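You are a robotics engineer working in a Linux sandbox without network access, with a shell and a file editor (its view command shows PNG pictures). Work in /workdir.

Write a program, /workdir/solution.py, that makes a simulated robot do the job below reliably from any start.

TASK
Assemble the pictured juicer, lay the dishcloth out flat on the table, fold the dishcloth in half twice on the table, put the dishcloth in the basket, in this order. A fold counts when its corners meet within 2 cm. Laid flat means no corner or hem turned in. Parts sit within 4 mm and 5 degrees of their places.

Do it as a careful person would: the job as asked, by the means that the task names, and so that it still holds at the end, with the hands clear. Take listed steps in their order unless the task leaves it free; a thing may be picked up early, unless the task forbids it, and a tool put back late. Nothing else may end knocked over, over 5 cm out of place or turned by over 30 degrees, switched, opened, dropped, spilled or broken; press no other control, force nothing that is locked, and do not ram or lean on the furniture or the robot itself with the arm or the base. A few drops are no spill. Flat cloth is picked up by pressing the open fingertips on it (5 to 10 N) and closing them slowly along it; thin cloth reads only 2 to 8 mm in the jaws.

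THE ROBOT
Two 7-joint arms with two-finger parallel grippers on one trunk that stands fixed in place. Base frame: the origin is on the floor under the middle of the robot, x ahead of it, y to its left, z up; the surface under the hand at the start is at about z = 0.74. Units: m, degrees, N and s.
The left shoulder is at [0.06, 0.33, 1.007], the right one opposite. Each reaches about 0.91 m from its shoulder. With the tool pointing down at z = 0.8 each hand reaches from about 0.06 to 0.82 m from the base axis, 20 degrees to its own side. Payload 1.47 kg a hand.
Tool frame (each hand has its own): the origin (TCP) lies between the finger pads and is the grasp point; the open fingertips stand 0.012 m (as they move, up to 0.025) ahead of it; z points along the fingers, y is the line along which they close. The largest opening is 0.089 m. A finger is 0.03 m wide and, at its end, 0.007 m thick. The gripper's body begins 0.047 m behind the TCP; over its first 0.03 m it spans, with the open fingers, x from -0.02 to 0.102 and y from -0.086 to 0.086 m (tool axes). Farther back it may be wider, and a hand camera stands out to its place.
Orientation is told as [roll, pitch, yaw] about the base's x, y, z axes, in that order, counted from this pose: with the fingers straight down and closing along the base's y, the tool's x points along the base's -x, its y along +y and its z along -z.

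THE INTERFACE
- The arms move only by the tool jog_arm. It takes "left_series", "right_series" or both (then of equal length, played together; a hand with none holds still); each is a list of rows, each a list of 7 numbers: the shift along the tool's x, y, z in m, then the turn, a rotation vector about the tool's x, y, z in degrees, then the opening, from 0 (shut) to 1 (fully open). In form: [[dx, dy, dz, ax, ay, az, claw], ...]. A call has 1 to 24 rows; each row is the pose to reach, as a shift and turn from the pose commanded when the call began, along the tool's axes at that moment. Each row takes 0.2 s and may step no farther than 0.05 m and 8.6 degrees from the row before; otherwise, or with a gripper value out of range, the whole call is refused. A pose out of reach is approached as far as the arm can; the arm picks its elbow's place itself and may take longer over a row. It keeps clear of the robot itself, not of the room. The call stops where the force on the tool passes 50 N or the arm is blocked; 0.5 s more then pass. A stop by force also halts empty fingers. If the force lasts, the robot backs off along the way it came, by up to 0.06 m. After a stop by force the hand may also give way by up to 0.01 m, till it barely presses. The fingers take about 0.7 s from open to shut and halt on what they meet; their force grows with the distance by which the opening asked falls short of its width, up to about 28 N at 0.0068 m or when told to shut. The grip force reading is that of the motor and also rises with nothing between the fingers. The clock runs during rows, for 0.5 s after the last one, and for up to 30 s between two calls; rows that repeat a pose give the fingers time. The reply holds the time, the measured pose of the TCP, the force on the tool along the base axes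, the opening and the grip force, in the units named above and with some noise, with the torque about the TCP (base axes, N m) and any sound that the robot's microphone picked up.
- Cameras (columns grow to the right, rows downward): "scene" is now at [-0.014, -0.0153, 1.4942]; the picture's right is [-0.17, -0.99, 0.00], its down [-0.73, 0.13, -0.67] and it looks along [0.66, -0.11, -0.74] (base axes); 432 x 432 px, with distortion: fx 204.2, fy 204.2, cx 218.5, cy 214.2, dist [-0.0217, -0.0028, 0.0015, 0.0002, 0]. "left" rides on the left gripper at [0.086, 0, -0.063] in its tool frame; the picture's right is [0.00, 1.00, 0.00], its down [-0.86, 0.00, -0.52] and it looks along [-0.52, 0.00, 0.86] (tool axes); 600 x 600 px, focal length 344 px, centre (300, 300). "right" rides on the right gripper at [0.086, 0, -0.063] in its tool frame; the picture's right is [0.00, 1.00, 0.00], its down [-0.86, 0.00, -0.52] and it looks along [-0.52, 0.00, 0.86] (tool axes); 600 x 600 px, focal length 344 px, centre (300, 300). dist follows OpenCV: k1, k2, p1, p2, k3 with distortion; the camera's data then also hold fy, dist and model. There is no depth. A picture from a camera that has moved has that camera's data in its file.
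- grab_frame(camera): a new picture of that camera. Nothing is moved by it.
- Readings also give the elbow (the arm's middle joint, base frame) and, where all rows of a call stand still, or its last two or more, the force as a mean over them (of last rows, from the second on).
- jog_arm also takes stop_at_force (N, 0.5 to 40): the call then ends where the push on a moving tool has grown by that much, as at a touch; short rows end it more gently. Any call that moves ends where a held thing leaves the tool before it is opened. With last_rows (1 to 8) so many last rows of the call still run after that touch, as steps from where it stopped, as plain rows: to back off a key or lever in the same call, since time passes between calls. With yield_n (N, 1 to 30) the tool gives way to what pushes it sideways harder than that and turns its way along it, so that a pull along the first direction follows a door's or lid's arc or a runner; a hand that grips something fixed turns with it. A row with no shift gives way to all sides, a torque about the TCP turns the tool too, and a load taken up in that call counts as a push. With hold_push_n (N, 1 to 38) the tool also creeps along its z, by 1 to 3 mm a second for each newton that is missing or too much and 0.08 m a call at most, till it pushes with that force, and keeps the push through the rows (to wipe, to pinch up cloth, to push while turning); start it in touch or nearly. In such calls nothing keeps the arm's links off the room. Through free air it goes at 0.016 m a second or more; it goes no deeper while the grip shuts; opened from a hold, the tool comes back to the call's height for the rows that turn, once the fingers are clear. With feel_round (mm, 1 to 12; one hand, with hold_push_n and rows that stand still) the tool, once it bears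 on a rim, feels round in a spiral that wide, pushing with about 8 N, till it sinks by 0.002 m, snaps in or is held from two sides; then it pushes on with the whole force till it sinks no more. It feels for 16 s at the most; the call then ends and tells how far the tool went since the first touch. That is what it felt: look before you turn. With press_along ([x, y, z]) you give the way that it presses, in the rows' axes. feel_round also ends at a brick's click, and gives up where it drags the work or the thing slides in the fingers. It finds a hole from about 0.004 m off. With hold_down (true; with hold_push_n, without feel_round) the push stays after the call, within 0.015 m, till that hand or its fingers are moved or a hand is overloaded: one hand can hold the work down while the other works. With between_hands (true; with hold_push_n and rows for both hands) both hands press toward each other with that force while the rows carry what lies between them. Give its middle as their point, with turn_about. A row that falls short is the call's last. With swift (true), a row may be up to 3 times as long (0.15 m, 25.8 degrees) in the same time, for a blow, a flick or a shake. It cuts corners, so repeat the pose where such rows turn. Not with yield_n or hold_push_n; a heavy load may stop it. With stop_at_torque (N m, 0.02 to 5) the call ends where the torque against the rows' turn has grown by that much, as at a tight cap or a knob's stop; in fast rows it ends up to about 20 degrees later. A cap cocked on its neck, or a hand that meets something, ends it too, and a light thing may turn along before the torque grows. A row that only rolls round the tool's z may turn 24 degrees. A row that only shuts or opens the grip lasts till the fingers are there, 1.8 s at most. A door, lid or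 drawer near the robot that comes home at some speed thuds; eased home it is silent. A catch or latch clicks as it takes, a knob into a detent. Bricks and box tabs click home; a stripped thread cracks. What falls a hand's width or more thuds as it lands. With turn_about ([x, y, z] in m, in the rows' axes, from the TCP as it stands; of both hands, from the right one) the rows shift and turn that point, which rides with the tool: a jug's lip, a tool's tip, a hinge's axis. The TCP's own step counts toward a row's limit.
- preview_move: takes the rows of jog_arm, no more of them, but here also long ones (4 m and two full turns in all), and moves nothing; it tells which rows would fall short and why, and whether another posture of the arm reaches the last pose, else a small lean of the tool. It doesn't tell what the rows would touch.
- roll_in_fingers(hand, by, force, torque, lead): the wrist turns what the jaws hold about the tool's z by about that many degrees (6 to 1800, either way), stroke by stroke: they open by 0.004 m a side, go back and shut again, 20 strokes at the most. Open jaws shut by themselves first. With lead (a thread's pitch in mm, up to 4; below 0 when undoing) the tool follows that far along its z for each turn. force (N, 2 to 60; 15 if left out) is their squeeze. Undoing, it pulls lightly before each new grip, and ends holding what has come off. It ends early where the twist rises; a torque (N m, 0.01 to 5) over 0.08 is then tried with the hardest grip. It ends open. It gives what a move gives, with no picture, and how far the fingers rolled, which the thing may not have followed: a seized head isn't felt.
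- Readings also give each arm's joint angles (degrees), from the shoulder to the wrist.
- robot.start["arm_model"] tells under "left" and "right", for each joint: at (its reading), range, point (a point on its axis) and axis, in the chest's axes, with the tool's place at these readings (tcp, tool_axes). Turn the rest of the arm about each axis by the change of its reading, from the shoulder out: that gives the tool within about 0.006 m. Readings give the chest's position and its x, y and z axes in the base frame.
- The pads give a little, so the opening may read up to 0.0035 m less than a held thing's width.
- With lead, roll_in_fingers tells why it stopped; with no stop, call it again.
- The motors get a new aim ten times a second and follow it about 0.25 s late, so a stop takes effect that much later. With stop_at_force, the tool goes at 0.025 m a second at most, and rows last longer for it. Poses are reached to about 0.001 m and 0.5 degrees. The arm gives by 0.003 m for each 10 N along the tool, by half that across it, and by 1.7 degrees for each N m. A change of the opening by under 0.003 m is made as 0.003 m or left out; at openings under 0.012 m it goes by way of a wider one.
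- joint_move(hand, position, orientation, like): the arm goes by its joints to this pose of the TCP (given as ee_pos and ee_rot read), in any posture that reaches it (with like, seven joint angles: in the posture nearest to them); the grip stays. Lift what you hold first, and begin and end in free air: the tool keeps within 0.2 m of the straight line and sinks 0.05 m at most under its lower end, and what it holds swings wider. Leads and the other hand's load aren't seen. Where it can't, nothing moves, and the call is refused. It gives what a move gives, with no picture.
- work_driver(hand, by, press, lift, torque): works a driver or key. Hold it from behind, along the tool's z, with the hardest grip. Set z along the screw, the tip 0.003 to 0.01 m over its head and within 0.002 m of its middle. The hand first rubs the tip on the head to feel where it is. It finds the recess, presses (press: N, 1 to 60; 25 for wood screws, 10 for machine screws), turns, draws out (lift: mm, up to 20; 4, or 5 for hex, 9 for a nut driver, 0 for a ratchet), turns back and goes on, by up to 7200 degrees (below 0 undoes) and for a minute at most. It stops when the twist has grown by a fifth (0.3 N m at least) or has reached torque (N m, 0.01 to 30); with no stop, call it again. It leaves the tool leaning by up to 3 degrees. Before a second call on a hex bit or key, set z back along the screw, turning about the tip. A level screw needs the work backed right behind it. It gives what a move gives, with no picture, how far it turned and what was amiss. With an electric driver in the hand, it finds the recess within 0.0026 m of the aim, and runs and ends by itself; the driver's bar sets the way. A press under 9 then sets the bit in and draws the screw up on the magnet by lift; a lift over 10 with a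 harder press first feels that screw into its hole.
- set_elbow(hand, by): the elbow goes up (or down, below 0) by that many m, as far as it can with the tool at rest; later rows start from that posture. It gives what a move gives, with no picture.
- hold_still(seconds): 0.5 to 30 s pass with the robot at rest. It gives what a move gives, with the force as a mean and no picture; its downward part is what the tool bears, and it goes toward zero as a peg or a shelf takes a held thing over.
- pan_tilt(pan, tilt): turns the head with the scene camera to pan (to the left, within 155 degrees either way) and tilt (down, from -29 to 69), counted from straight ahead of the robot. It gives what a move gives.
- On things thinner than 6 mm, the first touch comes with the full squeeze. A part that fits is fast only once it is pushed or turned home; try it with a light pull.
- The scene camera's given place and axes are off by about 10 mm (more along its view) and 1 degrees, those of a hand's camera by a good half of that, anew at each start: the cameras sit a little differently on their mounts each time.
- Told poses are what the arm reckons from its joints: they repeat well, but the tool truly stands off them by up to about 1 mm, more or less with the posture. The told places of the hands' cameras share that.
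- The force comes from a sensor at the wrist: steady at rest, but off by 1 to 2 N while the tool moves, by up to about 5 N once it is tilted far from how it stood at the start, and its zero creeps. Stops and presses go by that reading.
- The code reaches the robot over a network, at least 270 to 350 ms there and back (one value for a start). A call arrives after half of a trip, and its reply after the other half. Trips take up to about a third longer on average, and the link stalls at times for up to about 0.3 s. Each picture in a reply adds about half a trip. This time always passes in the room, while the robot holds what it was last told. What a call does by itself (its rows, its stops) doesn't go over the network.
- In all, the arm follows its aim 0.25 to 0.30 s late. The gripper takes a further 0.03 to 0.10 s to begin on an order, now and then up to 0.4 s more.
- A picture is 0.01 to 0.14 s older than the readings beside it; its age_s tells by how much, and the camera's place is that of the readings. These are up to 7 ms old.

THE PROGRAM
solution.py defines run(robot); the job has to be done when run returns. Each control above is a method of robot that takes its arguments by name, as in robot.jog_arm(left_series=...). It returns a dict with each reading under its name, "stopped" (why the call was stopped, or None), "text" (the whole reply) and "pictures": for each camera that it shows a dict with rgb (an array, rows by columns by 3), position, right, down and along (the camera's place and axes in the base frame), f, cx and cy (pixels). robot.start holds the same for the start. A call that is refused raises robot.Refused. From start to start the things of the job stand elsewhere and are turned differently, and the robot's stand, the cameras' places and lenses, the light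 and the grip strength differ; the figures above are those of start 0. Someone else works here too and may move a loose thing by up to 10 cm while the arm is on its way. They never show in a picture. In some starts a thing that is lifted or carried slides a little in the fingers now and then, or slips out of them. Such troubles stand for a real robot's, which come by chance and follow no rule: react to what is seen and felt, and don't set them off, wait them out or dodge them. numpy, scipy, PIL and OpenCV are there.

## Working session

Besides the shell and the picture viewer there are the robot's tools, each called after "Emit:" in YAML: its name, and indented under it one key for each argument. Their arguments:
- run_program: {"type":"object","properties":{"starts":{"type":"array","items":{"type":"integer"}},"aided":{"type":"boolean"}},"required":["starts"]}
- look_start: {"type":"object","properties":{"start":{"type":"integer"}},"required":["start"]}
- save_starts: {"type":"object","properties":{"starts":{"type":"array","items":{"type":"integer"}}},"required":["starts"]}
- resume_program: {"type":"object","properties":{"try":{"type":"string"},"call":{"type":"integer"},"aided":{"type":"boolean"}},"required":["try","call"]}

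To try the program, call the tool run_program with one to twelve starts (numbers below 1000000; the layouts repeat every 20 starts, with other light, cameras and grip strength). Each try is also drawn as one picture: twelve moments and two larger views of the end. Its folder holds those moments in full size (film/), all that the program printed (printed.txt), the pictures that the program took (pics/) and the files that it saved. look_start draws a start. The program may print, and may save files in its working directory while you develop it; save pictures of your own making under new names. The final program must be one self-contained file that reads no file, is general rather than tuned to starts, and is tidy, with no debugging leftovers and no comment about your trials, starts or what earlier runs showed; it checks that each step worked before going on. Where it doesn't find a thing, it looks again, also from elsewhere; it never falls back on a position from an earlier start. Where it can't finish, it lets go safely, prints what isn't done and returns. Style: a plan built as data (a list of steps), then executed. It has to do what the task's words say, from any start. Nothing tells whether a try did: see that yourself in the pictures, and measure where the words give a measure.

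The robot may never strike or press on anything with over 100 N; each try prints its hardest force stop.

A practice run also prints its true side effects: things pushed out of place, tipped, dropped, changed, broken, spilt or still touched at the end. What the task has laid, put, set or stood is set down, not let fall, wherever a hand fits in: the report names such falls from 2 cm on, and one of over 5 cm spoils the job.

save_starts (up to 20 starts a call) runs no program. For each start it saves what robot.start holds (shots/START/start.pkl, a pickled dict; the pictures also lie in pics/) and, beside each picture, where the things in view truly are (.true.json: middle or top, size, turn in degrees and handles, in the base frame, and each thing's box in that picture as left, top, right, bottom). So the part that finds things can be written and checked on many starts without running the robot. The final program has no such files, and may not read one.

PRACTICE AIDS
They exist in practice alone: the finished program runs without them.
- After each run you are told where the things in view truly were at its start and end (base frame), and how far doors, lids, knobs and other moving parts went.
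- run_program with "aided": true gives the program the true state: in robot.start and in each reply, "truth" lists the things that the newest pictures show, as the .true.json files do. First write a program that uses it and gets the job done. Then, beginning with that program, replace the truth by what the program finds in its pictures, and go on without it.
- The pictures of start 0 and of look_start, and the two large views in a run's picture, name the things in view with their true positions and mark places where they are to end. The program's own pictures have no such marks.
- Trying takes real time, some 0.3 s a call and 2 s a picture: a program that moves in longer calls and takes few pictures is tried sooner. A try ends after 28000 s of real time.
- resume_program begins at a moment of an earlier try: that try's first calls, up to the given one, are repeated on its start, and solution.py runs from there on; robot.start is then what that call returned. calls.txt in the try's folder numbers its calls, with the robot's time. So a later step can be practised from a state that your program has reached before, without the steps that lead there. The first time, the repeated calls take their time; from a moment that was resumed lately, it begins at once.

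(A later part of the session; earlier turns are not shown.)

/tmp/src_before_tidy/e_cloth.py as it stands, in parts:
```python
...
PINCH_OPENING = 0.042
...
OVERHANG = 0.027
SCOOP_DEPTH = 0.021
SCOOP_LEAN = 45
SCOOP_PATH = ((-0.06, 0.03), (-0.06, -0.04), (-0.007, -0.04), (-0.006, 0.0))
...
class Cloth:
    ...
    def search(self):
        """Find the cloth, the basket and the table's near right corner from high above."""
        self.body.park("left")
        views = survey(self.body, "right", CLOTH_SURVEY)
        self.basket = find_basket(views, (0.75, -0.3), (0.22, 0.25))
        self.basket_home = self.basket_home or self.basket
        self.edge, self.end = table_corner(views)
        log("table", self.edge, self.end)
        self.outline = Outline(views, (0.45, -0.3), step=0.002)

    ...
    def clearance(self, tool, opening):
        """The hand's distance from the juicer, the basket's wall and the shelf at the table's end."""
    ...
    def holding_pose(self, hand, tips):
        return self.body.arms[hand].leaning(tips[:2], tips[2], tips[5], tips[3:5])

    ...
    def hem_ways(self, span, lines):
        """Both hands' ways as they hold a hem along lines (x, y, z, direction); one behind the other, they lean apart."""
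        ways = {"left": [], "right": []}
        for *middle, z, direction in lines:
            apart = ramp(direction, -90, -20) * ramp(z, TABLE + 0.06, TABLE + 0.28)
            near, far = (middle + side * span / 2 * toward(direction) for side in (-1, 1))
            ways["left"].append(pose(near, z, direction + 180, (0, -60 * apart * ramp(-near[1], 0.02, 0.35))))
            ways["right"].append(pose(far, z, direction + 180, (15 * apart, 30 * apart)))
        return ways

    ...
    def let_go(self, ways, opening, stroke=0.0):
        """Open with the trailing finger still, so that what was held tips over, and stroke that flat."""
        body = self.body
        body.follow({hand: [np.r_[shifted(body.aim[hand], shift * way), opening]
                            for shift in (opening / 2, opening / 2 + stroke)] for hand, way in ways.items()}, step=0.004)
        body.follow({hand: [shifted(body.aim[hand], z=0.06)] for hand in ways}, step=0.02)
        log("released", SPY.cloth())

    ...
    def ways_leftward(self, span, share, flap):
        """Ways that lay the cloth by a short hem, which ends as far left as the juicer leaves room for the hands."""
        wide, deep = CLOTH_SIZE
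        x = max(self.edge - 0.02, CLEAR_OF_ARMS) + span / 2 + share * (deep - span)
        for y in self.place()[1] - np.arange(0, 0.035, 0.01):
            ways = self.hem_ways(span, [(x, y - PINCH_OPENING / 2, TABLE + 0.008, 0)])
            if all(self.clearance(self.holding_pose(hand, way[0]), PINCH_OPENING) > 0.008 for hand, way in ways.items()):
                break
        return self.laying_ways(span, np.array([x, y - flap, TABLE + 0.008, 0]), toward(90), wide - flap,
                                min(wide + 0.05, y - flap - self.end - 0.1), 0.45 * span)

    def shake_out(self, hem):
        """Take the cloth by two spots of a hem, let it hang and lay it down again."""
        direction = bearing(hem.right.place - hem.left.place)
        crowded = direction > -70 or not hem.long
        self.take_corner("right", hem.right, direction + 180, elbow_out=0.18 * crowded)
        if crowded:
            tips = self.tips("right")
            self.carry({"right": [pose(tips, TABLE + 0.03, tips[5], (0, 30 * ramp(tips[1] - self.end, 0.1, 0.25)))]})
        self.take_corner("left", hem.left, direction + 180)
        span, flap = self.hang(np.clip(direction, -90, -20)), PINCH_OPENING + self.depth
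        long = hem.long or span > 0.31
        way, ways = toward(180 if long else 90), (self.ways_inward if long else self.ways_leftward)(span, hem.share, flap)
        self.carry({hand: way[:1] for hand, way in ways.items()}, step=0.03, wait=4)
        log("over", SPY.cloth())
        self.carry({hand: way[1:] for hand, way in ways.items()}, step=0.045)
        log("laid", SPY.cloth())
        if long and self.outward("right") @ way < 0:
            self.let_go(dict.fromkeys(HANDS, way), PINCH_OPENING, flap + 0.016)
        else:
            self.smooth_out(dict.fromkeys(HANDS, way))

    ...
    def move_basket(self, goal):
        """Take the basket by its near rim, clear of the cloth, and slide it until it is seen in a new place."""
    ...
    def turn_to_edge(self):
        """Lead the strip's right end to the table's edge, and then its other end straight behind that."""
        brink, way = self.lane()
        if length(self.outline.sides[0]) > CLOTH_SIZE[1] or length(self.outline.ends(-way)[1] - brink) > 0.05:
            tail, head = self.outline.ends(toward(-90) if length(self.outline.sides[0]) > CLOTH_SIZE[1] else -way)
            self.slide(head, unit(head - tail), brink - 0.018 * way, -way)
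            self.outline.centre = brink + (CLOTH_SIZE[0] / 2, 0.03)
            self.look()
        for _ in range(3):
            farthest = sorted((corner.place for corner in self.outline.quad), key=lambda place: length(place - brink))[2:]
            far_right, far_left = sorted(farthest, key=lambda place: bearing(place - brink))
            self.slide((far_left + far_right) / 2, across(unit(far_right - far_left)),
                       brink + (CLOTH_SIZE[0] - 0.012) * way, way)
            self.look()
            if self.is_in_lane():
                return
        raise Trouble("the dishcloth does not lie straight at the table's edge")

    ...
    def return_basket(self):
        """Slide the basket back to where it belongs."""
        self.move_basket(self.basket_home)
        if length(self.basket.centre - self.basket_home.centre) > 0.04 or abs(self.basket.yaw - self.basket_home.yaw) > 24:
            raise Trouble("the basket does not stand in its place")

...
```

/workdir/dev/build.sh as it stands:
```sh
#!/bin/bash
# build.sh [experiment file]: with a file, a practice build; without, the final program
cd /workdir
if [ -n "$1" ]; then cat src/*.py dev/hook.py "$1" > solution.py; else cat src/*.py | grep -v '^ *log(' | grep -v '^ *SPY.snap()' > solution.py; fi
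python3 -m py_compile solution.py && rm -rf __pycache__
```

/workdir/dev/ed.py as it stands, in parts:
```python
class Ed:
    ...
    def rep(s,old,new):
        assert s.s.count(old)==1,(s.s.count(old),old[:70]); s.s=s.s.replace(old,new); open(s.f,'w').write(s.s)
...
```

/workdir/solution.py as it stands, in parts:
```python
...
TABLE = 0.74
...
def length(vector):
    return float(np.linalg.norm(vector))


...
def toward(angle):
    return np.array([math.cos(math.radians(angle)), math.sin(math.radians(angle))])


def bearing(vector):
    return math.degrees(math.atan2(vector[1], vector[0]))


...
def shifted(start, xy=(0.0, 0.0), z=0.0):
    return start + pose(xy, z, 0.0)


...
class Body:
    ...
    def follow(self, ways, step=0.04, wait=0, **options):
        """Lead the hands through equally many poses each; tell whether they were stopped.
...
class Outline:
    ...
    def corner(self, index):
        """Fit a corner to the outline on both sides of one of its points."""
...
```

```bash
cd /workdir && python3 - <<'E'
exec(open('dev/ed.py').read())
e=Ed('src/e_cloth.py')
e.rep("SCOOP_DEPTH = 0.021\n","")
e.rep('''"""Both hands' ways as they hold a hem along lines (x, y, z, direction); one behind the other, they lean apart."""''',
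'''"""Both hands' ways as they hold a hem along lines (x, y, z, direction).

        Where one hand is behind the other, they lean apart.
        """''')
e.rep('''        body = self.body
        body.follow({hand: [np.r_[shifted(body.aim[hand], shift * way), opening]
                            for shift in (opening / 2, opening / 2 + stroke)] for hand, way in ways.items()}, step=0.004)
''','''        body, shifts = self.body, (opening / 2, opening / 2 + stroke)
        body.follow({hand: [np.r_[shifted(body.aim[hand], shift * way), opening] for shift in shifts]
                     for hand, way in ways.items()}, step=0.004)
''')
e.rep('''            ways = self.hem_ways(span, [(x, y - PINCH_OPENING / 2, TABLE + 0.008, 0)])
            if all(self.clearance(self.holding_pose(hand, way[0]), PINCH_OPENING) > 0.008 for hand, way in ways.items()):
''','''            ways = self.hem_ways(span, [(x, y - PINCH_OPENING / 2, TABLE + 0.008, 0)])
            tools = [self.holding_pose(hand, way[0]) for hand, way in ways.items()]
            if all(self.clearance(tool, PINCH_OPENING) > 0.008 for tool in tools):
''')
e.rep('''        way, ways = toward(180 if long else 90), (self.ways_inward if long else self.ways_leftward)(span, hem.share, flap)
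''','''        way = toward(180 if long else 90)
        ways = (self.ways_inward if long else self.ways_leftward)(span, hem.share, flap)
''')
e.rep('''            farthest = sorted((corner.place for corner in self.outline.quad), key=lambda place: length(place - brink))[2:]
            far_right, far_left = sorted(farthest, key=lambda place: bearing(place - brink))
''','''            places = sorted((corner.place for corner in self.outline.quad), key=lambda place: length(place - brink))
            far_right, far_left = sorted(places[2:], key=lambda place: bearing(place - brink))
''')
e.rep('''        self.move_basket(self.basket_home)
        if length(self.basket.centre - self.basket_home.centre) > 0.04 or abs(self.basket.yaw - self.basket_home.yaw) > 24:
''','''        home = self.basket_home
        self.move_basket(home)
        if length(self.basket.centre - home.centre) > 0.04 or abs(self.basket.yaw - home.yaw) > 24:
''')
E
dev/build.sh; awk 'length>120{print FILENAME": "FNR": "length}' solution.py; grep -n "#" solution.py
```

```text
39:# ---------------------------------------------------------------- geometry
121:# ---------------------------------------------------------------- pictures
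266:# ---------------------------------------------------------------- the robot
528:# ---------------------------------------------------------------- finding the juicer's parts
692:# ---------------------------------------------------------------- assembling the juicer
751:    # Looking
826:    # Moving
1025:# ---------------------------------------------------------------- finding the cloth and the basket
1295:# ---------------------------------------------------------------- handling the cloth
1365:    # Looking
1401:    # Pinching
1420:                inset += 0.01  # The fingertips touch with that edge alone which is next to the corner.
1474:    # Carrying
1559:    # Spreading
1763:    # Folding
1898:    # Stowing
1952:# ---------------------------------------------------------------- the plan
```

Emit:
run_program:
  starts: [180,181,182,183,184,185,186,187,188,189,190,191]

```text
start 180: the program ran to its end; ended at 842 s after 369 calls; force stops 0; side effects: none; picture: runs/064_start180/film.png
truly, at the start (base frame, m): juicer stand middle [0.383, -0.042, 0.754], turned -106.0 degrees; juice cup middle [0.483, 0.335, 0.781], turned 10.0 degrees; pip strainer middle [0.307, 0.33, 0.757], turned -90.0 degrees; pulp sieve middle [0.546, 0.028, 0.753], turned 111.0 degrees; lemon cone middle [0.37, 0.21, 0.771], turned -90.0 degrees; dust dome middle [0.487, 0.19, 0.778], turned -90.0 degrees; lime cone middle [0.31, 0.162, 0.761], turned -90.0 degrees; dome grip middle [0.275, 0.226, 0.755], turned -90.0 degrees; dishcloth middle [0.365, -0.425, 0.756], its own corners [[0.492, -0.39, 0.741], [0.434, -0.548, 0.741], [0.263, -0.408, 0.741], [0.329, -0.265, 0.741]], 42% lying open; table top [0.585, 0.165, 0.74], turned 90.0 degrees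; linen tray top [0.771, -0.402, 0.745], turned -116.0 degrees; draining tray middle [0.395, 0.262, 0.746], turned -90.0 degrees; leaflet middle [0.715, 0.02, 0.873], turned -90.0 degrees
truly, at the end (base frame, m): juicer stand middle [0.383, -0.042, 0.754], turned -106.0 degrees; juice cup middle [0.384, -0.06, 0.793], turned -89.0 degrees; pip strainer middle [0.385, -0.042, 0.832], turned -179.0 degrees; pulp sieve middle [0.385, -0.041, 0.836], turned -89.0 degrees; lemon cone middle [0.385, -0.043, 0.85], turned -29.0 degrees; dust dome middle [0.385, -0.041, 0.869], turned -166.0 degrees; dome grip middle [0.385, -0.041, 0.902], turned -149.0 degrees; dishcloth middle [0.772, -0.39, 0.748], its own corners [[0.748, -0.276, 0.747], [0.748, -0.276, 0.749], [0.745, -0.277, 0.754], [0.745, -0.278, 0.746]], 27% lying open; table top [0.585, 0.165, 0.74], turned 90.0 degrees; linen tray top [0.773, -0.402, 0.745], turned -117.0 degrees
done

start 181: the program ran to its end; ended at 2009 s after 860 calls; force stops 0; side effects: none; picture: runs/064_start181/film.png
truly, at the start (base frame, m): juicer stand middle [0.458, 0.15, 0.754], turned 21.0 degrees; juice cup middle [0.63, 0.48, 0.781], turned 11.0 degrees; pip strainer middle [0.454, 0.47, 0.757], turned -89.0 degrees; pulp sieve middle [0.651, 0.135, 0.753], turned 15.0 degrees; lemon cone middle [0.52, 0.352, 0.771], turned -89.0 degrees; dust dome middle [0.637, 0.335, 0.778], turned -89.0 degrees; lime cone middle [0.461, 0.302, 0.761], turned -89.0 degrees; dome grip middle [0.425, 0.366, 0.755], turned -89.0 degrees; dishcloth middle [0.515, -0.263, 0.755], its own corners [[0.676, -0.249, 0.741], [0.618, -0.372, 0.741], [0.367, -0.291, 0.741], [0.464, -0.093, 0.741]], 44% lying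 open; table top [0.735, 0.315, 0.74], turned 90.0 degrees; linen tray top [0.839, -0.284, 0.745], turned -103.0 degrees; draining tray middle [0.544, 0.404, 0.746], turned -89.0 degrees
truly, at the end (base frame, m): juicer stand middle [0.458, 0.15, 0.754], turned 21.0 degrees; juice cup middle [0.458, 0.132, 0.793], turned -88.0 degrees; pip strainer middle [0.459, 0.15, 0.832], turned 168.0 degrees; pulp sieve middle [0.459, 0.151, 0.836], turned 92.0 degrees; lemon cone middle [0.459, 0.15, 0.85], turned 48.0 degrees; dust dome middle [0.459, 0.149, 0.869], turned -176.0 degrees; dome grip middle [0.459, 0.149, 0.902], turned -177.0 degrees; dishcloth middle [0.837, -0.274, 0.749], its own corners [[0.778, -0.176, 0.746], [0.785, -0.184, 0.753], [0.784, -0.167, 0.755], [0.784, -0.17, 0.753]], 26% lying open; table top [0.735, 0.315, 0.74], turned 90.0 degrees; linen tray top [0.841, -0.282, 0.745], turned -102.0 degrees
could not put the dishcloth in the basket: a hand is held up with the dishcloth
done

start 182: the program ran to its end; ended at 893 s after 387 calls; force stops 0; side effects: none; picture: runs/064_start182/film.png
truly, at the start (base frame, m): juicer stand middle [0.43, 0.047, 0.754], turned -60.0 degrees; juice cup middle [0.573, 0.429, 0.781], turned 12.0 degrees; pip strainer middle [0.397, 0.419, 0.757], turned -88.0 degrees; pulp sieve middle [0.64, 0.087, 0.753], turned 80.0 degrees; lemon cone middle [0.464, 0.301, 0.771], turned -88.0 degrees; dust dome middle [0.581, 0.284, 0.778], turned -88.0 degrees; lime cone middle [0.405, 0.251, 0.761], turned -88.0 degrees; dome grip middle [0.368, 0.314, 0.755], turned -88.0 degrees; dishcloth middle [0.467, -0.27, 0.755], its own corners [[0.623, -0.24, 0.741], [0.557, -0.403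, 0.741], [0.338, -0.27, 0.741], [0.417, -0.104, 0.741]], 45% lying open; table top [0.685, 0.265, 0.74], turned 90.0 degrees; linen tray top [0.742, -0.302, 0.745], turned -81.0 degrees; draining tray middle [0.487, 0.354, 0.746], turned -88.0 degrees; leaflet middle [0.81, 0.1, 0.873], turned -91.0 degrees
truly, at the end (base frame, m): juicer stand middle [0.43, 0.047, 0.754], turned -60.0 degrees; juice cup middle [0.431, 0.03, 0.793], turned -88.0 degrees; pip strainer middle [0.43, 0.049, 0.832], turned 169.0 degrees; pulp sieve middle [0.43, 0.05, 0.836], turned 93.0 degrees; lemon cone middle [0.43, 0.049, 0.85], turned 48.0 degrees; dust dome middle [0.43, 0.05, 0.869], turned -177.0 degrees; dome grip middle [0.43, 0.05, 0.902], turned -176.0 degrees; dishcloth middle [0.738, -0.292, 0.748], its own corners [[0.651, -0.215, 0.747], [0.651, -0.216, 0.748], [0.649, -0.215, 0.75], [0.649, -0.219, 0.746]], 26% lying open; table top [0.685, 0.265, 0.74], turned 90.0 degrees; linen tray top [0.745, -0.302, 0.745], turned -81.0 degrees
done

start 183: the program ran to its end; ended at 1767 s after 848 calls; force stops 0; side effects: red towel on the floor; picture: runs/064_start183/film.png
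truly, at the start (base frame, m): juicer stand middle [0.431, 0.0, 0.754], turned -69.0 degrees; juice cup middle [0.583, 0.385, 0.781], turned 10.0 degrees; pip strainer middle [0.388, 0.391, 0.757], turned 116.0 degrees; pulp sieve middle [0.639, 0.078, 0.753], turned -153.0 degrees; lemon cone middle [0.47, 0.26, 0.771], turned -90.0 degrees; dust dome middle [0.587, 0.24, 0.778], turned -90.0 degrees; lime cone middle [0.41, 0.212, 0.761], turned -90.0 degrees; dome grip middle [0.375, 0.276, 0.755], turned -90.0 degrees; dishcloth middle [0.461, -0.316, 0.755], its own corners [[0.603, -0.265, 0.741], [0.547, -0.415, 0.741], [0.363, -0.303, 0.744], [0.382, -0.164, 0.741]], 42% lying open; table top [0.685, 0.215, 0.74], turned 90.0 degrees; linen tray top [0.8, -0.346, 0.745], turned -98.0 degrees; draining tray middle [0.495, 0.312, 0.746], turned -90.0 degrees; basket middle [0.8, -0.346, 0.76], turned -98.0 degrees
truly, at the end (base frame, m): juicer stand middle [0.431, 0.0, 0.754], turned -69.0 degrees; juice cup middle [0.432, -0.017, 0.793], turned -88.0 degrees; pip strainer middle [0.432, 0.002, 0.832], turned 13.0 degrees; pulp sieve middle [0.432, 0.003, 0.836], turned -88.0 degrees; lemon cone middle [0.431, 0.003, 0.85], turned -28.0 degrees; dust dome middle [0.431, 0.004, 0.869], turned -162.0 degrees; dome grip middle [0.431, 0.004, 0.902], turned -162.0 degrees; dishcloth middle [0.307, -0.434, 0.015], its own corners [[0.228, -0.315, 0.002], [0.219, -0.521, 0.001], [0.298, -0.389, 0.001], [0.258, -0.288, 0.001]], 31% lying open; table top [0.685, 0.215, 0.74], turned 90.0 degrees; linen tray top [0.822, -0.349, 0.745], turned -99.0 degrees
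could not turn the dishcloth to the table's edge: the dishcloth does not lie straight at the table's edge
could not turn the dishcloth to the table's edge: the dishcloth does not lie straight at the table's edge
could not lay the dishcloth out flat: the dishcloth is not to be seen
could not lay the dishcloth out flat: the dishcloth is not to be seen
could not lay the dishcloth out flat: the dishcloth is not to be seen
could not lay the dishcloth out flat: the dishcloth is not to be seen
could not lay the dishcloth out flat: the dishcloth is not to be seen
could not lay the dishcloth out flat: the dishcloth is not to be seen
could not lay the dishcloth out flat: the dishcloth is not to be seen
not done: lay the dishcloth out flat; fold the dishcloth once; turn the dishcloth to the table's edge; fold the dishcloth again; put the dishcloth in the basket; slide the basket back; take the hands clear

start 184: the program ran to its end; ended at 916 s after 379 calls; force stops 0; side effects: none; picture: runs/064_start184/film.png
truly, at the start (base frame, m): juicer stand middle [0.409, 0.132, 0.754], turned -135.0 degrees; juice cup middle [0.533, 0.485, 0.781], turned 10.0 degrees; pip strainer middle [0.357, 0.48, 0.757], turned -90.0 degrees; pulp sieve middle [0.586, 0.166, 0.753], turned 167.0 degrees; lemon cone middle [0.42, 0.36, 0.771], turned -90.0 degrees; dust dome middle [0.537, 0.34, 0.778], turned -90.0 degrees; lime cone middle [0.36, 0.312, 0.761], turned -90.0 degrees; dome grip middle [0.325, 0.376, 0.755], turned -90.0 degrees; dishcloth middle [0.435, -0.23, 0.756], its own corners [[0.542, -0.156, 0.741], [0.561, -0.325, 0.741], [0.343, -0.262, 0.741], [0.327, -0.099, 0.741]], 42% lying open; table top [0.635, 0.315, 0.74], turned 90.0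 degrees; linen tray top [0.765, -0.295, 0.745], turned -77.0 degrees; draining tray middle [0.445, 0.412, 0.746], turned -90.0 degrees
truly, at the end (base frame, m): juicer stand middle [0.409, 0.131, 0.754], turned -135.0 degrees; juice cup middle [0.409, 0.113, 0.793], turned -87.0 degrees; pip strainer middle [0.407, 0.13, 0.832], turned 158.0 degrees; pulp sieve middle [0.407, 0.129, 0.836], turned 97.0 degrees; lemon cone middle [0.406, 0.129, 0.85], turned 51.0 degrees; dust dome middle [0.408, 0.129, 0.869], turned -178.0 degrees; dome grip middle [0.408, 0.129, 0.902], turned 169.0 degrees; dishcloth middle [0.764, -0.288, 0.749], its own corners [[0.674, -0.216, 0.747], [0.674, -0.209, 0.752], [0.672, -0.213, 0.752], [0.672, -0.22, 0.746]], 26% lying open; table top [0.635, 0.315, 0.74], turned 90.0 degrees; linen tray top [0.766, -0.293, 0.745], turned -78.0 degrees; draining tray middle [0.445, 0.412, 0.746], turned -90.0 degrees
done

start 185: the program ran to its end; ended at 853 s after 373 calls; force stops 0; side effects: none; picture: runs/064_start185/film.png
truly, at the start (base frame, m): juicer stand middle [0.329, 0.007, 0.754], turned 159.0 degrees; juice cup middle [0.483, 0.385, 0.781], turned 10.0 degrees; pip strainer middle [0.296, 0.394, 0.757], turned -15.0 degrees; pulp sieve middle [0.526, 0.059, 0.753], turned 56.0 degrees; lemon cone middle [0.37, 0.26, 0.771], turned -90.0 degrees; dust dome middle [0.487, 0.24, 0.778], turned -90.0 degrees; lime cone middle [0.31, 0.212, 0.761], turned -90.0 degrees; dome grip middle [0.275, 0.276, 0.755], turned -90.0 degrees; dishcloth middle [0.371, -0.365, 0.751], its own corners [[0.5, -0.371, 0.741], [0.404, -0.5, 0.741], [0.272, -0.328, 0.747], [0.355, -0.192, 0.741]], 45% lying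 open; table top [0.585, 0.215, 0.74], turned 90.0 degrees; linen tray top [0.793, -0.354, 0.745], turned -73.0 degrees; draining tray middle [0.395, 0.312, 0.746], turned -90.0 degrees; leaflet middle [0.714, 0.083, 0.873], turned -91.0 degrees
truly, at the end (base frame, m): juicer stand middle [0.329, 0.007, 0.754], turned 159.0 degrees; juice cup middle [0.33, -0.012, 0.793], turned -89.0 degrees; pip strainer middle [0.33, 0.006, 0.832], turned -121.0 degrees; pulp sieve middle [0.331, 0.007, 0.836], turned 89.0 degrees; lemon cone middle [0.33, 0.006, 0.85], turned -30.0 degrees; dust dome middle [0.331, 0.005, 0.869], turned -164.0 degrees; dome grip middle [0.331, 0.005, 0.902], turned -164.0 degrees; dishcloth middle [0.786, -0.345, 0.748], its own corners [[0.688, -0.282, 0.748], [0.69, -0.279, 0.749], [0.69, -0.282, 0.755], [0.687, -0.286, 0.746]], 27% lying open; table top [0.585, 0.215, 0.74], turned 90.0 degrees; linen tray top [0.792, -0.355, 0.745], turned -72.0 degrees
done

start 186: the program ran to its end; ended at 988 s after 409 calls; force stops 0; side effects: none; picture: runs/064_start186/film.png
truly, at the start (base frame, m): juicer stand middle [0.442, -0.045, 0.754], turned -112.0 degrees; juice cup middle [0.583, 0.335, 0.781], turned 10.0 degrees; pip strainer middle [0.407, 0.33, 0.757], turned -90.0 degrees; pulp sieve middle [0.615, -0.029, 0.753], turned -109.0 degrees; lemon cone middle [0.47, 0.21, 0.771], turned -90.0 degrees; dust dome middle [0.587, 0.19, 0.778], turned -90.0 degrees; lime cone middle [0.41, 0.162, 0.761], turned -90.0 degrees; dome grip middle [0.375, 0.226, 0.755], turned -90.0 degrees; dishcloth middle [0.471, -0.455, 0.75], its own corners [[0.592, -0.414, 0.741], [0.554, -0.567, 0.741], [0.348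, -0.469, 0.741], [0.396, -0.295, 0.741]], 45% lying open; table top [0.685, 0.165, 0.74], turned 90.0 degrees; linen tray top [0.85, -0.393, 0.745], turned -72.0 degrees; draining tray middle [0.495, 0.262, 0.746], turned -90.0 degrees; basket middle [0.85, -0.393, 0.76], turned -72.0 degrees
truly, at the end (base frame, m): juicer stand middle [0.443, -0.045, 0.754], turned -112.0 degrees; juice cup middle [0.446, -0.063, 0.793], turned -83.0 degrees; pip strainer middle [0.444, -0.044, 0.832], turned -173.0 degrees; pulp sieve middle [0.445, -0.045, 0.836], turned -78.0 degrees; lemon cone middle [0.444, -0.045, 0.85], turned -29.0 degrees; dust dome middle [0.445, -0.043, 0.869], turned -166.0 degrees; dome grip middle [0.445, -0.043, 0.902], turned -164.0 degrees; dishcloth middle [0.84, -0.387, 0.748], its own corners [[0.739, -0.328, 0.749], [0.746, -0.322, 0.757], [0.742, -0.32, 0.749], [0.741, -0.323, 0.749]], 27% lying open; table top [0.685, 0.165, 0.74], turned 90.0 degrees; linen tray top [0.847, -0.393, 0.745], turned -72.0 degrees
done

start 187: the program ran to its end; ended at 1093 s after 476 calls; force stops 0; side effects: none; picture: runs/064_start187/film.png
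truly, at the start (base frame, m): juicer stand middle [0.309, -0.029, 0.754], turned -41.0 degrees; juice cup middle [0.483, 0.335, 0.781], turned 10.0 degrees; pip strainer middle [0.285, 0.326, 0.757], turned -76.0 degrees; pulp sieve middle [0.484, 0.0, 0.753], turned 141.0 degrees; lemon cone middle [0.37, 0.21, 0.771], turned -90.0 degrees; dust dome middle [0.487, 0.19, 0.778], turned -90.0 degrees; lime cone middle [0.31, 0.162, 0.761], turned -90.0 degrees; dome grip middle [0.275, 0.226, 0.755], turned -90.0 degrees; dishcloth middle [0.393, -0.446, 0.753], its own corners [[0.54, -0.395, 0.741], [0.481, -0.569, 0.741], [0.271, -0.444, 0.741], [0.318, -0.287, 0.741]], 44% lying open; table top [0.585, 0.165, 0.74], turned 90.0 degrees; linen tray top [0.698, -0.414, 0.745], turned -78.0 degrees; leaflet middle [0.705, 0.111, 0.873], turned -94.0 degrees; draining tray middle [0.395, 0.262, 0.746], turned -90.0 degrees
truly, at the end (base frame, m): juicer stand middle [0.309, -0.029, 0.754], turned -41.0 degrees; juice cup middle [0.31, -0.047, 0.793], turned -88.0 degrees; pip strainer middle [0.309, -0.029, 0.832], turned -164.0 degrees; pulp sieve middle [0.31, -0.03, 0.836], turned 91.0 degrees; lemon cone middle [0.308, -0.028, 0.85], turned -28.0 degrees; dust dome middle [0.309, -0.029, 0.869], turned -163.0 degrees; dome grip middle [0.309, -0.029, 0.902], turned -148.0 degrees; dishcloth middle [0.698, -0.41, 0.749], its own corners [[0.612, -0.334, 0.746], [0.604, -0.351, 0.748], [0.612, -0.326, 0.751], [0.611, -0.336, 0.753]], 27% lying open; table top [0.585, 0.165, 0.74], turned 90.0 degrees; linen tray top [0.703, -0.415, 0.745], turned -78.0 degrees
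done

start 188: the program ran to its end; ended at 1201 s after 533 calls; force stops 0; side effects: none; picture: runs/064_start188/film.png
truly, at the start (base frame, m): juicer stand middle [0.386, 0.048, 0.754], turned -89.0 degrees; juice cup middle [0.47, 0.43, 0.781], turned 10.0 degrees; pip strainer middle [0.295, 0.425, 0.757], turned -90.0 degrees; pulp sieve middle [0.53, 0.093, 0.753], turned 83.0 degrees; lemon cone middle [0.357, 0.305, 0.771], turned -90.0 degrees; dust dome middle [0.474, 0.285, 0.778], turned -90.0 degrees; lime cone middle [0.297, 0.257, 0.761], turned -90.0 degrees; dome grip middle [0.262, 0.322, 0.755], turned -90.0 degrees; dishcloth middle [0.362, -0.258, 0.752], its own corners [[0.523, -0.241, 0.741], [0.454, -0.385, 0.741], [0.238, -0.25, 0.741], [0.302, -0.087, 0.741]], 47% lying open; table top [0.585, 0.265, 0.74], turned 90.0 degrees; linen tray top [0.657, -0.336, 0.745], turned -109.0 degrees; draining tray middle [0.382, 0.357, 0.746], turned -90.0 degrees; leaflet middle [0.718, 0.111, 0.873], turned -96.0 degrees
truly, at the end (base frame, m): juicer stand middle [0.386, 0.048, 0.754], turned -89.0 degrees; juice cup middle [0.387, 0.03, 0.793], turned -87.0 degrees; pip strainer middle [0.387, 0.048, 0.832], turned 169.0 degrees; pulp sieve middle [0.387, 0.048, 0.836], turned 93.0 degrees; lemon cone middle [0.421, 0.133, 0.761], turned -146.0 degrees; dust dome middle [0.474, 0.285, 0.778], turned -90.0 degrees; lime cone middle [0.387, 0.048, 0.84], turned -176.0 degrees; dome grip middle [0.262, 0.322, 0.755], turned -90.0 degrees; dishcloth middle [0.362, -0.258, 0.752], its own corners [[0.523, -0.241, 0.741], [0.454, -0.385, 0.741], [0.238, -0.25, 0.741], [0.302, -0.087, 0.741]], 47% lying open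; linen tray top [0.657, -0.336, 0.745], turned -109.0 degrees; draining tray middle [0.382, 0.357, 0.746], turned -90.0 degrees; leaflet middle [0.718, 0.111, 0.873], turned -96.0 degrees
could not fit the lemon cone: the lemon cone does not sit in its place
could not fit the lemon cone: the lemon cone does not sit in its place
could not fit the lemon cone: the lemon cone does not sit in its place
could not fit the lemon cone: the lemon cone does not sit in its place
could not fit the lemon cone: the lemon cone does not sit in its place
could not fit the lemon cone: the lemon cone does not sit in its place
could not fit the lemon cone: the lemon cone does not sit in its place
could not fit the lemon cone: the lemon cone does not sit in its place
could not fit the lemon cone: the lemon cone does not sit in its place
not done: fit the lemon cone; fit the dome; fit the grip; find the dishcloth and the basket; lay the dishcloth out flat; fold the dishcloth once; turn the dishcloth to the table's edge; fold the dishcloth again; put the dishcloth in the basket; slide the basket back; take the hands clear

start 189: the program ran to its end; ended at 932 s after 402 calls; force stops 0; side effects: none; picture: runs/064_start189/film.png
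truly, at the start (base frame, m): juicer stand middle [0.294, 0.15, 0.754], turned 10.0 degrees; juice cup middle [0.473, 0.539, 0.781], turned 5.0 degrees; pip strainer middle [0.297, 0.548, 0.757], turned -95.0 degrees; pulp sieve middle [0.498, 0.203, 0.753], turned -2.0 degrees; lemon cone middle [0.35, 0.424, 0.771], turned -95.0 degrees; dust dome middle [0.465, 0.394, 0.778], turned -95.0 degrees; lime cone middle [0.286, 0.381, 0.761], turned -95.0 degrees; dome grip middle [0.257, 0.448, 0.755], turned -95.0 degrees; dishcloth middle [0.376, -0.181, 0.755], its own corners [[0.505, -0.172, 0.741], [0.451, -0.308, 0.741], [0.265, -0.155, 0.741], [0.333, -0.008, 0.741]], 42% lying open; table top [0.585, 0.365, 0.74], turned 90.0 degrees; linen tray top [0.695, -0.234, 0.745], turned -62.0 degrees; draining tray middle [0.379, 0.473, 0.746], turned -95.0 degrees; leaflet middle [0.713, 0.235, 0.873], turned -91.0 degrees
truly, at the end (base frame, m): juicer stand middle [0.295, 0.149, 0.754], turned 10.0 degrees; juice cup middle [0.295, 0.131, 0.793], turned -88.0 degrees; pip strainer middle [0.296, 0.15, 0.832], turned 130.0 degrees; pulp sieve middle [0.295, 0.151, 0.836], turned 89.0 degrees; lemon cone middle [0.295, 0.151, 0.85], turned 43.0 degrees; dust dome middle [0.297, 0.15, 0.869], turned 163.0 degrees; dome grip middle [0.297, 0.15, 0.902], turned 146.0 degrees; dishcloth middle [0.694, -0.228, 0.749], its own corners [[0.591, -0.176, 0.749], [0.589, -0.172, 0.751], [0.588, -0.179, 0.752], [0.591, -0.178, 0.747]], 26% lying open; table top [0.585, 0.365, 0.74], turned 90.0 degrees; linen tray top [0.695, -0.232, 0.745], turned -63.0 degrees; draining tray middle [0.379, 0.473, 0.746], turned -95.0 degrees
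done

start 190: the program ran to its end; ended at 963 s after 409 calls; force stops 0; side effects: none; picture: runs/064_start190/film.png
truly, at the start (base frame, m): juicer stand middle [0.317, 0.143, 0.754], turned -122.0 degrees; juice cup middle [0.472, 0.489, 0.781], turned 10.0 degrees; pip strainer middle [0.296, 0.484, 0.757], turned -90.0 degrees; pulp sieve middle [0.497, 0.158, 0.753], turned -147.0 degrees; lemon cone middle [0.359, 0.364, 0.771], turned -90.0 degrees; dust dome middle [0.476, 0.343, 0.778], turned -90.0 degrees; lime cone middle [0.298, 0.316, 0.761], turned -90.0 degrees; dome grip middle [0.264, 0.381, 0.755], turned -90.0 degrees; dishcloth middle [0.398, -0.238, 0.756], its own corners [[0.558, -0.217, 0.741], [0.507, -0.345, 0.741], [0.287, -0.23, 0.741], [0.334, -0.073, 0.741]], 43% lying open; table top [0.585, 0.315, 0.74], turned 90.0 degrees; linen tray top [0.768, -0.276, 0.745], turned -101.0 degrees; leaflet middle [0.718, 0.115, 0.873], turned -88.0 degrees; draining tray middle [0.384, 0.416, 0.746], turned -90.0 degrees; basket middle [0.768, -0.276, 0.76], turned -101.0 degrees
truly, at the end (base frame, m): juicer stand middle [0.317, 0.143, 0.754], turned -122.0 degrees; juice cup middle [0.319, 0.126, 0.793], turned -87.0 degrees; pip strainer middle [0.317, 0.144, 0.832], turned 156.0 degrees; pulp sieve middle [0.317, 0.145, 0.836], turned 96.0 degrees; lemon cone middle [0.317, 0.145, 0.85], turned 52.0 degrees; dust dome middle [0.316, 0.144, 0.869], turned 178.0 degrees; dome grip middle [0.316, 0.144, 0.902], turned 179.0 degrees; dishcloth middle [0.768, -0.27, 0.749], its own corners [[0.711, -0.17, 0.746], [0.717, -0.168, 0.754], [0.72, -0.16, 0.747], [0.714, -0.167, 0.747]], 26% lying open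; table top [0.585, 0.315, 0.74], turned 90.0 degrees; linen tray top [0.771, -0.277, 0.745], turned -102.0 degrees; draining tray middle [0.384, 0.416, 0.746], turned -90.0 degrees
done

start 191: the program ran to its end; ended at 1091 s after 467 calls; force stops 0; side effects: none; picture: runs/064_start191/film.png
truly, at the start (base frame, m): juicer stand middle [0.308, -0.037, 0.754], turned -59.0 degrees; juice cup middle [0.465, 0.34, 0.781], turned 11.0 degrees; pip strainer middle [0.289, 0.33, 0.757], turned -89.0 degrees; pulp sieve middle [0.478, -0.001, 0.753], turned -6.0 degrees; lemon cone middle [0.355, 0.212, 0.771], turned -89.0 degrees; dust dome middle [0.473, 0.195, 0.778], turned -89.0 degrees; lime cone middle [0.296, 0.162, 0.761], turned -89.0 degrees; dome grip middle [0.26, 0.225, 0.755], turned -89.0 degrees; dishcloth middle [0.39, -0.387, 0.757], its own corners [[0.493, -0.309, 0.741], [0.507, -0.481, 0.741], [0.284, -0.439, 0.742], [0.269, -0.26, 0.741]], 41% lying open; table top [0.585, 0.165, 0.74], turned 90.0 degrees; linen tray top [0.706, -0.408, 0.745], turned -86.0 degrees; draining tray middle [0.379, 0.264, 0.746], turned -89.0 degrees; leaflet middle [0.717, -0.022, 0.873], turned -93.0 degrees
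truly, at the end (base frame, m): juicer stand middle [0.308, -0.037, 0.754], turned -59.0 degrees; juice cup middle [0.31, -0.055, 0.793], turned -86.0 degrees; pip strainer middle [0.308, -0.036, 0.832], turned -175.0 degrees; pulp sieve middle [0.309, -0.035, 0.836], turned 93.0 degrees; lemon cone middle [0.308, -0.036, 0.85], turned -25.0 degrees; dust dome middle [0.308, -0.035, 0.869], turned -159.0 degrees; dome grip middle [0.308, -0.035, 0.902], turned -145.0 degrees; dishcloth middle [0.707, -0.398, 0.748], its own corners [[0.63, -0.311, 0.747], [0.63, -0.308, 0.748], [0.628, -0.311, 0.749], [0.629, -0.314, 0.746]], 27% lying open; table top [0.585, 0.165, 0.74], turned 90.0 degrees; linen tray top [0.71, -0.409, 0.745], turned -87.0 degrees
done
```

```bash
cd /workdir; head -30 runs/064_start188/calls.txt; wc -l runs/064_start188/calls.txt; ls runs/064_start188; ls runs/064_start188/pics | wc -l
```

```text
1 1.4 s jog_arm
2 4.4 s joint_move
3 6.0 s jog_arm
4 8.1 s joint_move
5 8.5 s grab_frame
6 10.2 s joint_move
7 10.5 s grab_frame
8 13.5 s joint_move
9 13.9 s grab_frame
10 16.7 s joint_move
11 17.0 s grab_frame
12 19.3 s joint_move
13 19.7 s grab_frame
14 31.7 s jog_arm
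15 32.1 s grab_frame
16 38.2 s jog_arm
17 41.3 s jog_arm
18 41.7 s grab_frame
19 47.2 s jog_arm
20 47.5 s grab_frame
21 49.6 s jog_arm
22 49.9 s grab_frame
23 54.1 s jog_arm
24 54.5 s grab_frame
25 58.7 s jog_arm
26 59.0 s grab_frame
27 60.8 s jog_arm
28 63.0 s jog_arm
29 65.9 s jog_arm
30 67.4 s jog_arm
533 runs/064_start188/calls.txt
calls.txt
film
film.png
pics
printed.txt
solution.py
378
```

View /workdir/runs/064_start183/film.png

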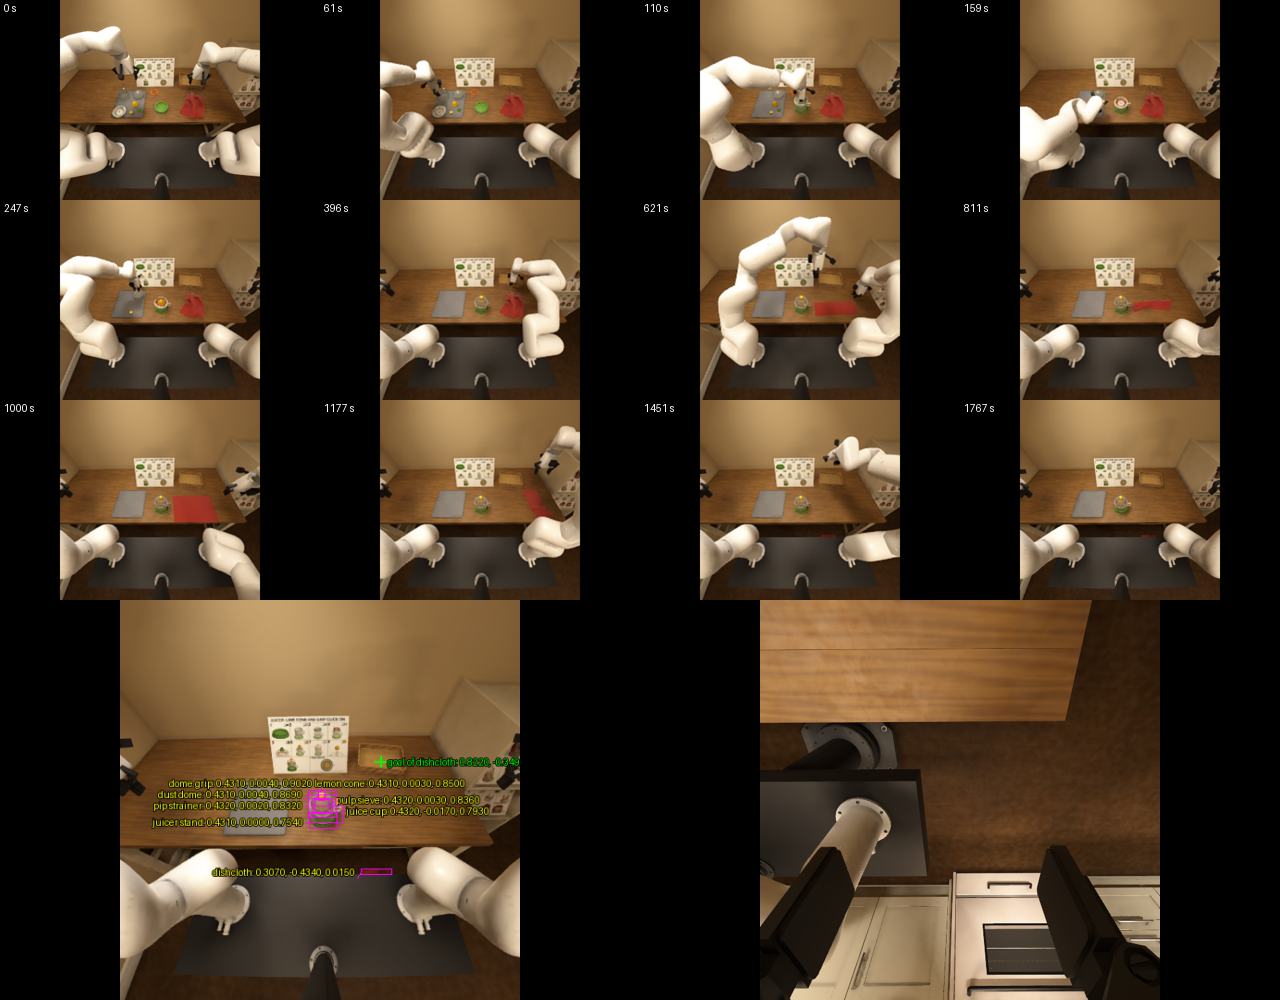

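```bash
cd /workdir && cat dev/looks.py dev/env.py; ls runs/064_start183/pics | sed -n '1,2000p' | grep png | tr '\n' ' ' | cut -c1-3000; cat runs/064_start183/pics/100_*.json | head -30
```

```text
"""looks.py RUN [starts]: top-down crop of every look() of the right camera"""
exec(open('/workdir/dev/env.py').read())
import re
run=int(sys.argv[1]); ims=[]; sel=[a for a in sys.argv[2:] if a.isdigit()]; last=[int(a) for a in sys.argv[2:] if a[0]=='-']
for d in sorted(glob.glob(f'/workdir/runs/{run:03d}_start*')):
    if sel and d.split('start')[1] not in sel: continue
    F=files(d,'right'); cam=camera(d,'right'); k=0; idx=[]
    for l in open(d+'/log.txt'):
        if 'pic right' in l: k+=1; n=re.match(r'  #(\d+)',l)[1]
        if l.startswith('look'): idx.append((k-1,n))
    off=len(F)-k
    for i,n in (idx[last[0]:] if last else idx):
        V=[View(load(F[j+off]),*cam) for j in (i-1,i)]
        try: O=Outline(V,(0.45,-0.3))
        except Trouble: continue
        half=max(0.13,np.ptp(O.points,axis=0).max()*0.62); im=draw_outline(O,V[0],half=half,step=half/200)
        cv2.putText(im,'%s @%s %.2f'%(d.split('start')[1],n,O.openness),(5,16),0,.6,(255,255,255),2); ims.append(im)
sheet(ims,cols=5 if len(ims)>8 else 4,size=300 if len(ims)>8 else 340)
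import glob, json, os, pickle, sys, time
for _f in sorted(glob.glob('/workdir/src/*.py')): exec(compile(open(_f).read(),_f,'exec'))
def log(*a): pass
class SPY:
    foot=staticmethod(lambda p:None)
np.set_printoptions(precision=4,suppress=True,linewidth=170)
def load(f):
    p={k:(np.array(v) if isinstance(v,list) else v) for k,v in json.load(open(f[:-4]+'.json')).items()}
    p['rgb']=np.ascontiguousarray(cv2.imread(f)[:,:,::-1]); return p
def files(d,h): return [f for f in sorted(glob.glob(d+f'/pics/*_{h}.png'),key=lambda s:int(os.path.basename(s).split('_')[0])) if not os.path.basename(f).startswith('000_')]
def camera(d,h,n=5):
    if os.path.exists(d+'/cameras.pkl'):
        c=pickle.load(open(d+'/cameras.pkl','rb'))
        if h in c: return c[h]
    c=f'/workdir/dev/cache/{os.path.basename(d)}_{h}.pkl'
    if not os.path.exists(c):
        pics=[load(f) for f in files(d,h)[:n]]; pickle.dump((fit_mount(pics),colour_cast(pics)),open(c,'wb'))
    return pickle.load(open(c,'rb'))
def views(d,h):
    c=camera(d,h); return [View(load(f),*c) for f in files(d,h)]
def sheet(ims,out='/workdir/v/m.png',cols=4,size=None):
    ims=[np.ascontiguousarray(i if i.ndim==3 else np.dstack([i]*3)).astype(np.uint8) for i in ims]
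    if size: ims=[cv2.resize(i,(size,int(size*i.shape[0]/i.shape[1])),interpolation=cv2.INTER_AREA if size<i.shape[1] else cv2.INTER_CUBIC) for i in ims]
    H=max(i.shape[0] for i in ims); W=max(i.shape[1] for i in ims)
    ims=[np.pad(i,((0,H-i.shape[0]),(0,W-i.shape[1]),(0,0))) for i in ims]
    cols=min(cols,len(ims))
    while len(ims)%cols: ims.append(ims[0]*0)
    cv2.imwrite(out,np.vstack([np.hstack(ims[i:i+cols]) for i in range(0,len(ims),cols)])[:,:,::-1])
NAMES={'stand':'juicer stand','cup':'juice cup','strainer':'pip strainer','sieve':'pulp sieve','lime':'lime cone','lemon':'lemon cone','dome':'dust dome','grip':'dome grip'}
def true_foot(t):
    c=np.array([*t['centre'][:2],t['foot_top_z'][0]])
    if t['name']=='juice cup': c[:2]-=0.018*toward(t['yaw'])
    return c

def truth0(d):
    T={}
    for n,tr,*_ in pickle.load(open(d+'/truth.pkl','rb')):
        for t in tr: T.setdefault(t['name'],t)
    return T
KEY={p:NAMES[p.name.split()[0]] for p in PARTS}
if os.path.exists('/workdir/v/m.png'): os.remove('/workdir/v/m.png')
def draw_outline(O,view,half=0.25,step=0.0012,truth=None,centre=None):
    g=Map(O.centre if centre is None else centre,half,step); im=np.clip(g.of(view,view.rgb,0.742)[::-1,::-1]*1.25,0,255).astype(np.uint8).copy()
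    P=lambda p:tuple(int(round(v)) for v in (g.xy.shape[0]-1-(np.array(p[:2])-g.origin)/g.step)[::-1])
    for p,r in zip(O.points,O.raised): cv2.circle(im,P(p),0,(255,255,0) if r<0.004 else (0,0,255),-1)
    for c in O.corners:
        cv2.line(im,P(c.place),P(c.place+.03*c.onward),(0,255,0),1); cv2.line(im,P(c.place),P(c.place+.03*c.backward),(255,255,255),1); cv2.putText(im,'%.2f'%c.quality,P(c.place),0,.5,(0,0,0),2)
    for i,c in enumerate(truth or []): cv2.circle(im,P(c),3,(0,255,255),1)
    return im
000_left.png 000_right.png 000_scene.png 005_left.png 008_left.png 010_left.png 013_left.png 015_left.png 018_left.png 022_left.png 025_left.png 027_left.png 030_left.png 032_left.png 048_left.png 051_left.png 053_left.png 068_left.png 071_left.png 075_left.png 088_left.png 091_left.png 093_left.png 112_left.png 114_left.png 116_left.png 133_left.png 135_left.png 137_left.png 152_left.png 154_left.png 157_left.png 176_left.png 180_right.png 182_right.png 184_right.png 186_right.png 189_right.png 192_right.png 194_right.png 197_right.png 199_right.png 202_right.png 205_right.png 207_right.png 211_right.png 213_right.png 224_right.png 226_right.png 230_right.png 237_left.png 257_right.png 259_right.png 263_right.png 265_right.png 267_right.png 273_left.png 293_right.png 295_right.png 298_right.png 300_right.png 303_right.png 306_left.png 320_right.png 322_right.png 324_right.png 333_right.png 335_right.png 337_right.png 345_right.png 347_right.png 350_right.png 353_right.png 355_right.png 363_right.png 365_right.png 367_right.png 376_right.png 378_right.png 385_right.png 387_right.png 390_right.png 392_right.png 395_right.png 398_right.png 400_right.png 416_right.png 418_right.png 421_right.png 423_right.png 426_right.png 428_right.png 430_right.png 437_left.png 443_left.png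 463_right.png 465_right.png 468_right.png 470_right.png 472_right.png 479_left.png 497_right.png 500_right.png 503_right.png 505_right.png 513_right.png 515_right.png 517_right.png 520_left.png 534_right.png 536_right.png 538_right.png 546_right.png 548_right.png 551_right.png 559_right.png 561_right.png 564_right.png 566_right.png 568_right.png 576_right.png 579_right.png 581_right.png 589_right.png 591_right.png 598_right.png 600_right.png 603_right.png 605_right.png 608_right.png 610_right.png 612_right.png 628_right.png 630_right.png 633_right.png 635_right.png 637_right.png 644_left.png 662_right.png 664_right.png 667_right.png 669_right.png 671_right.png 679_right.png 687_right.png 689_right.png 692_right.png 694_right.png 696_right.png 698_right.png 700_right.png 703_right.png 705_right.png 708_right.png 710_right.png 712_right.png 720_right.png 722_right.png 725_right.png 727_right.png 729_right.png 731_right.png 733_right.png 736_right.png 738_right.png 741_right.png 743_right.png 745_right.png 752_right.png 754_right.png 757_right.png 759_right.png 761_right.png 763_right.png 766_right.png 769_right.png 771_right.png 774_right.png 776_right.png 778_right.png 785_right.png 787_right.png 790_right.png 792_right.png 794_right.png 796_right.png 798_right.png 801_right.png 803_right.png 806_right.png 808_right.png 810_right.png 818_right.png 820_right.png 823_right.png 825_right.png 827_right.png 829_right.png 831_right.png 834_right.png 836_right.png 839_right.png 841_right.png 843_right.png 850_right.png 852_right.png 855_right.png 857_right.png 859_right.png 861_right.png 863_right.png 866_right.png 868_right.png 872_right.png 874_right.png 876_right.png 883_right.png 8cat: 'runs/064_start183/pics/100_*.json': No such file or directory
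```

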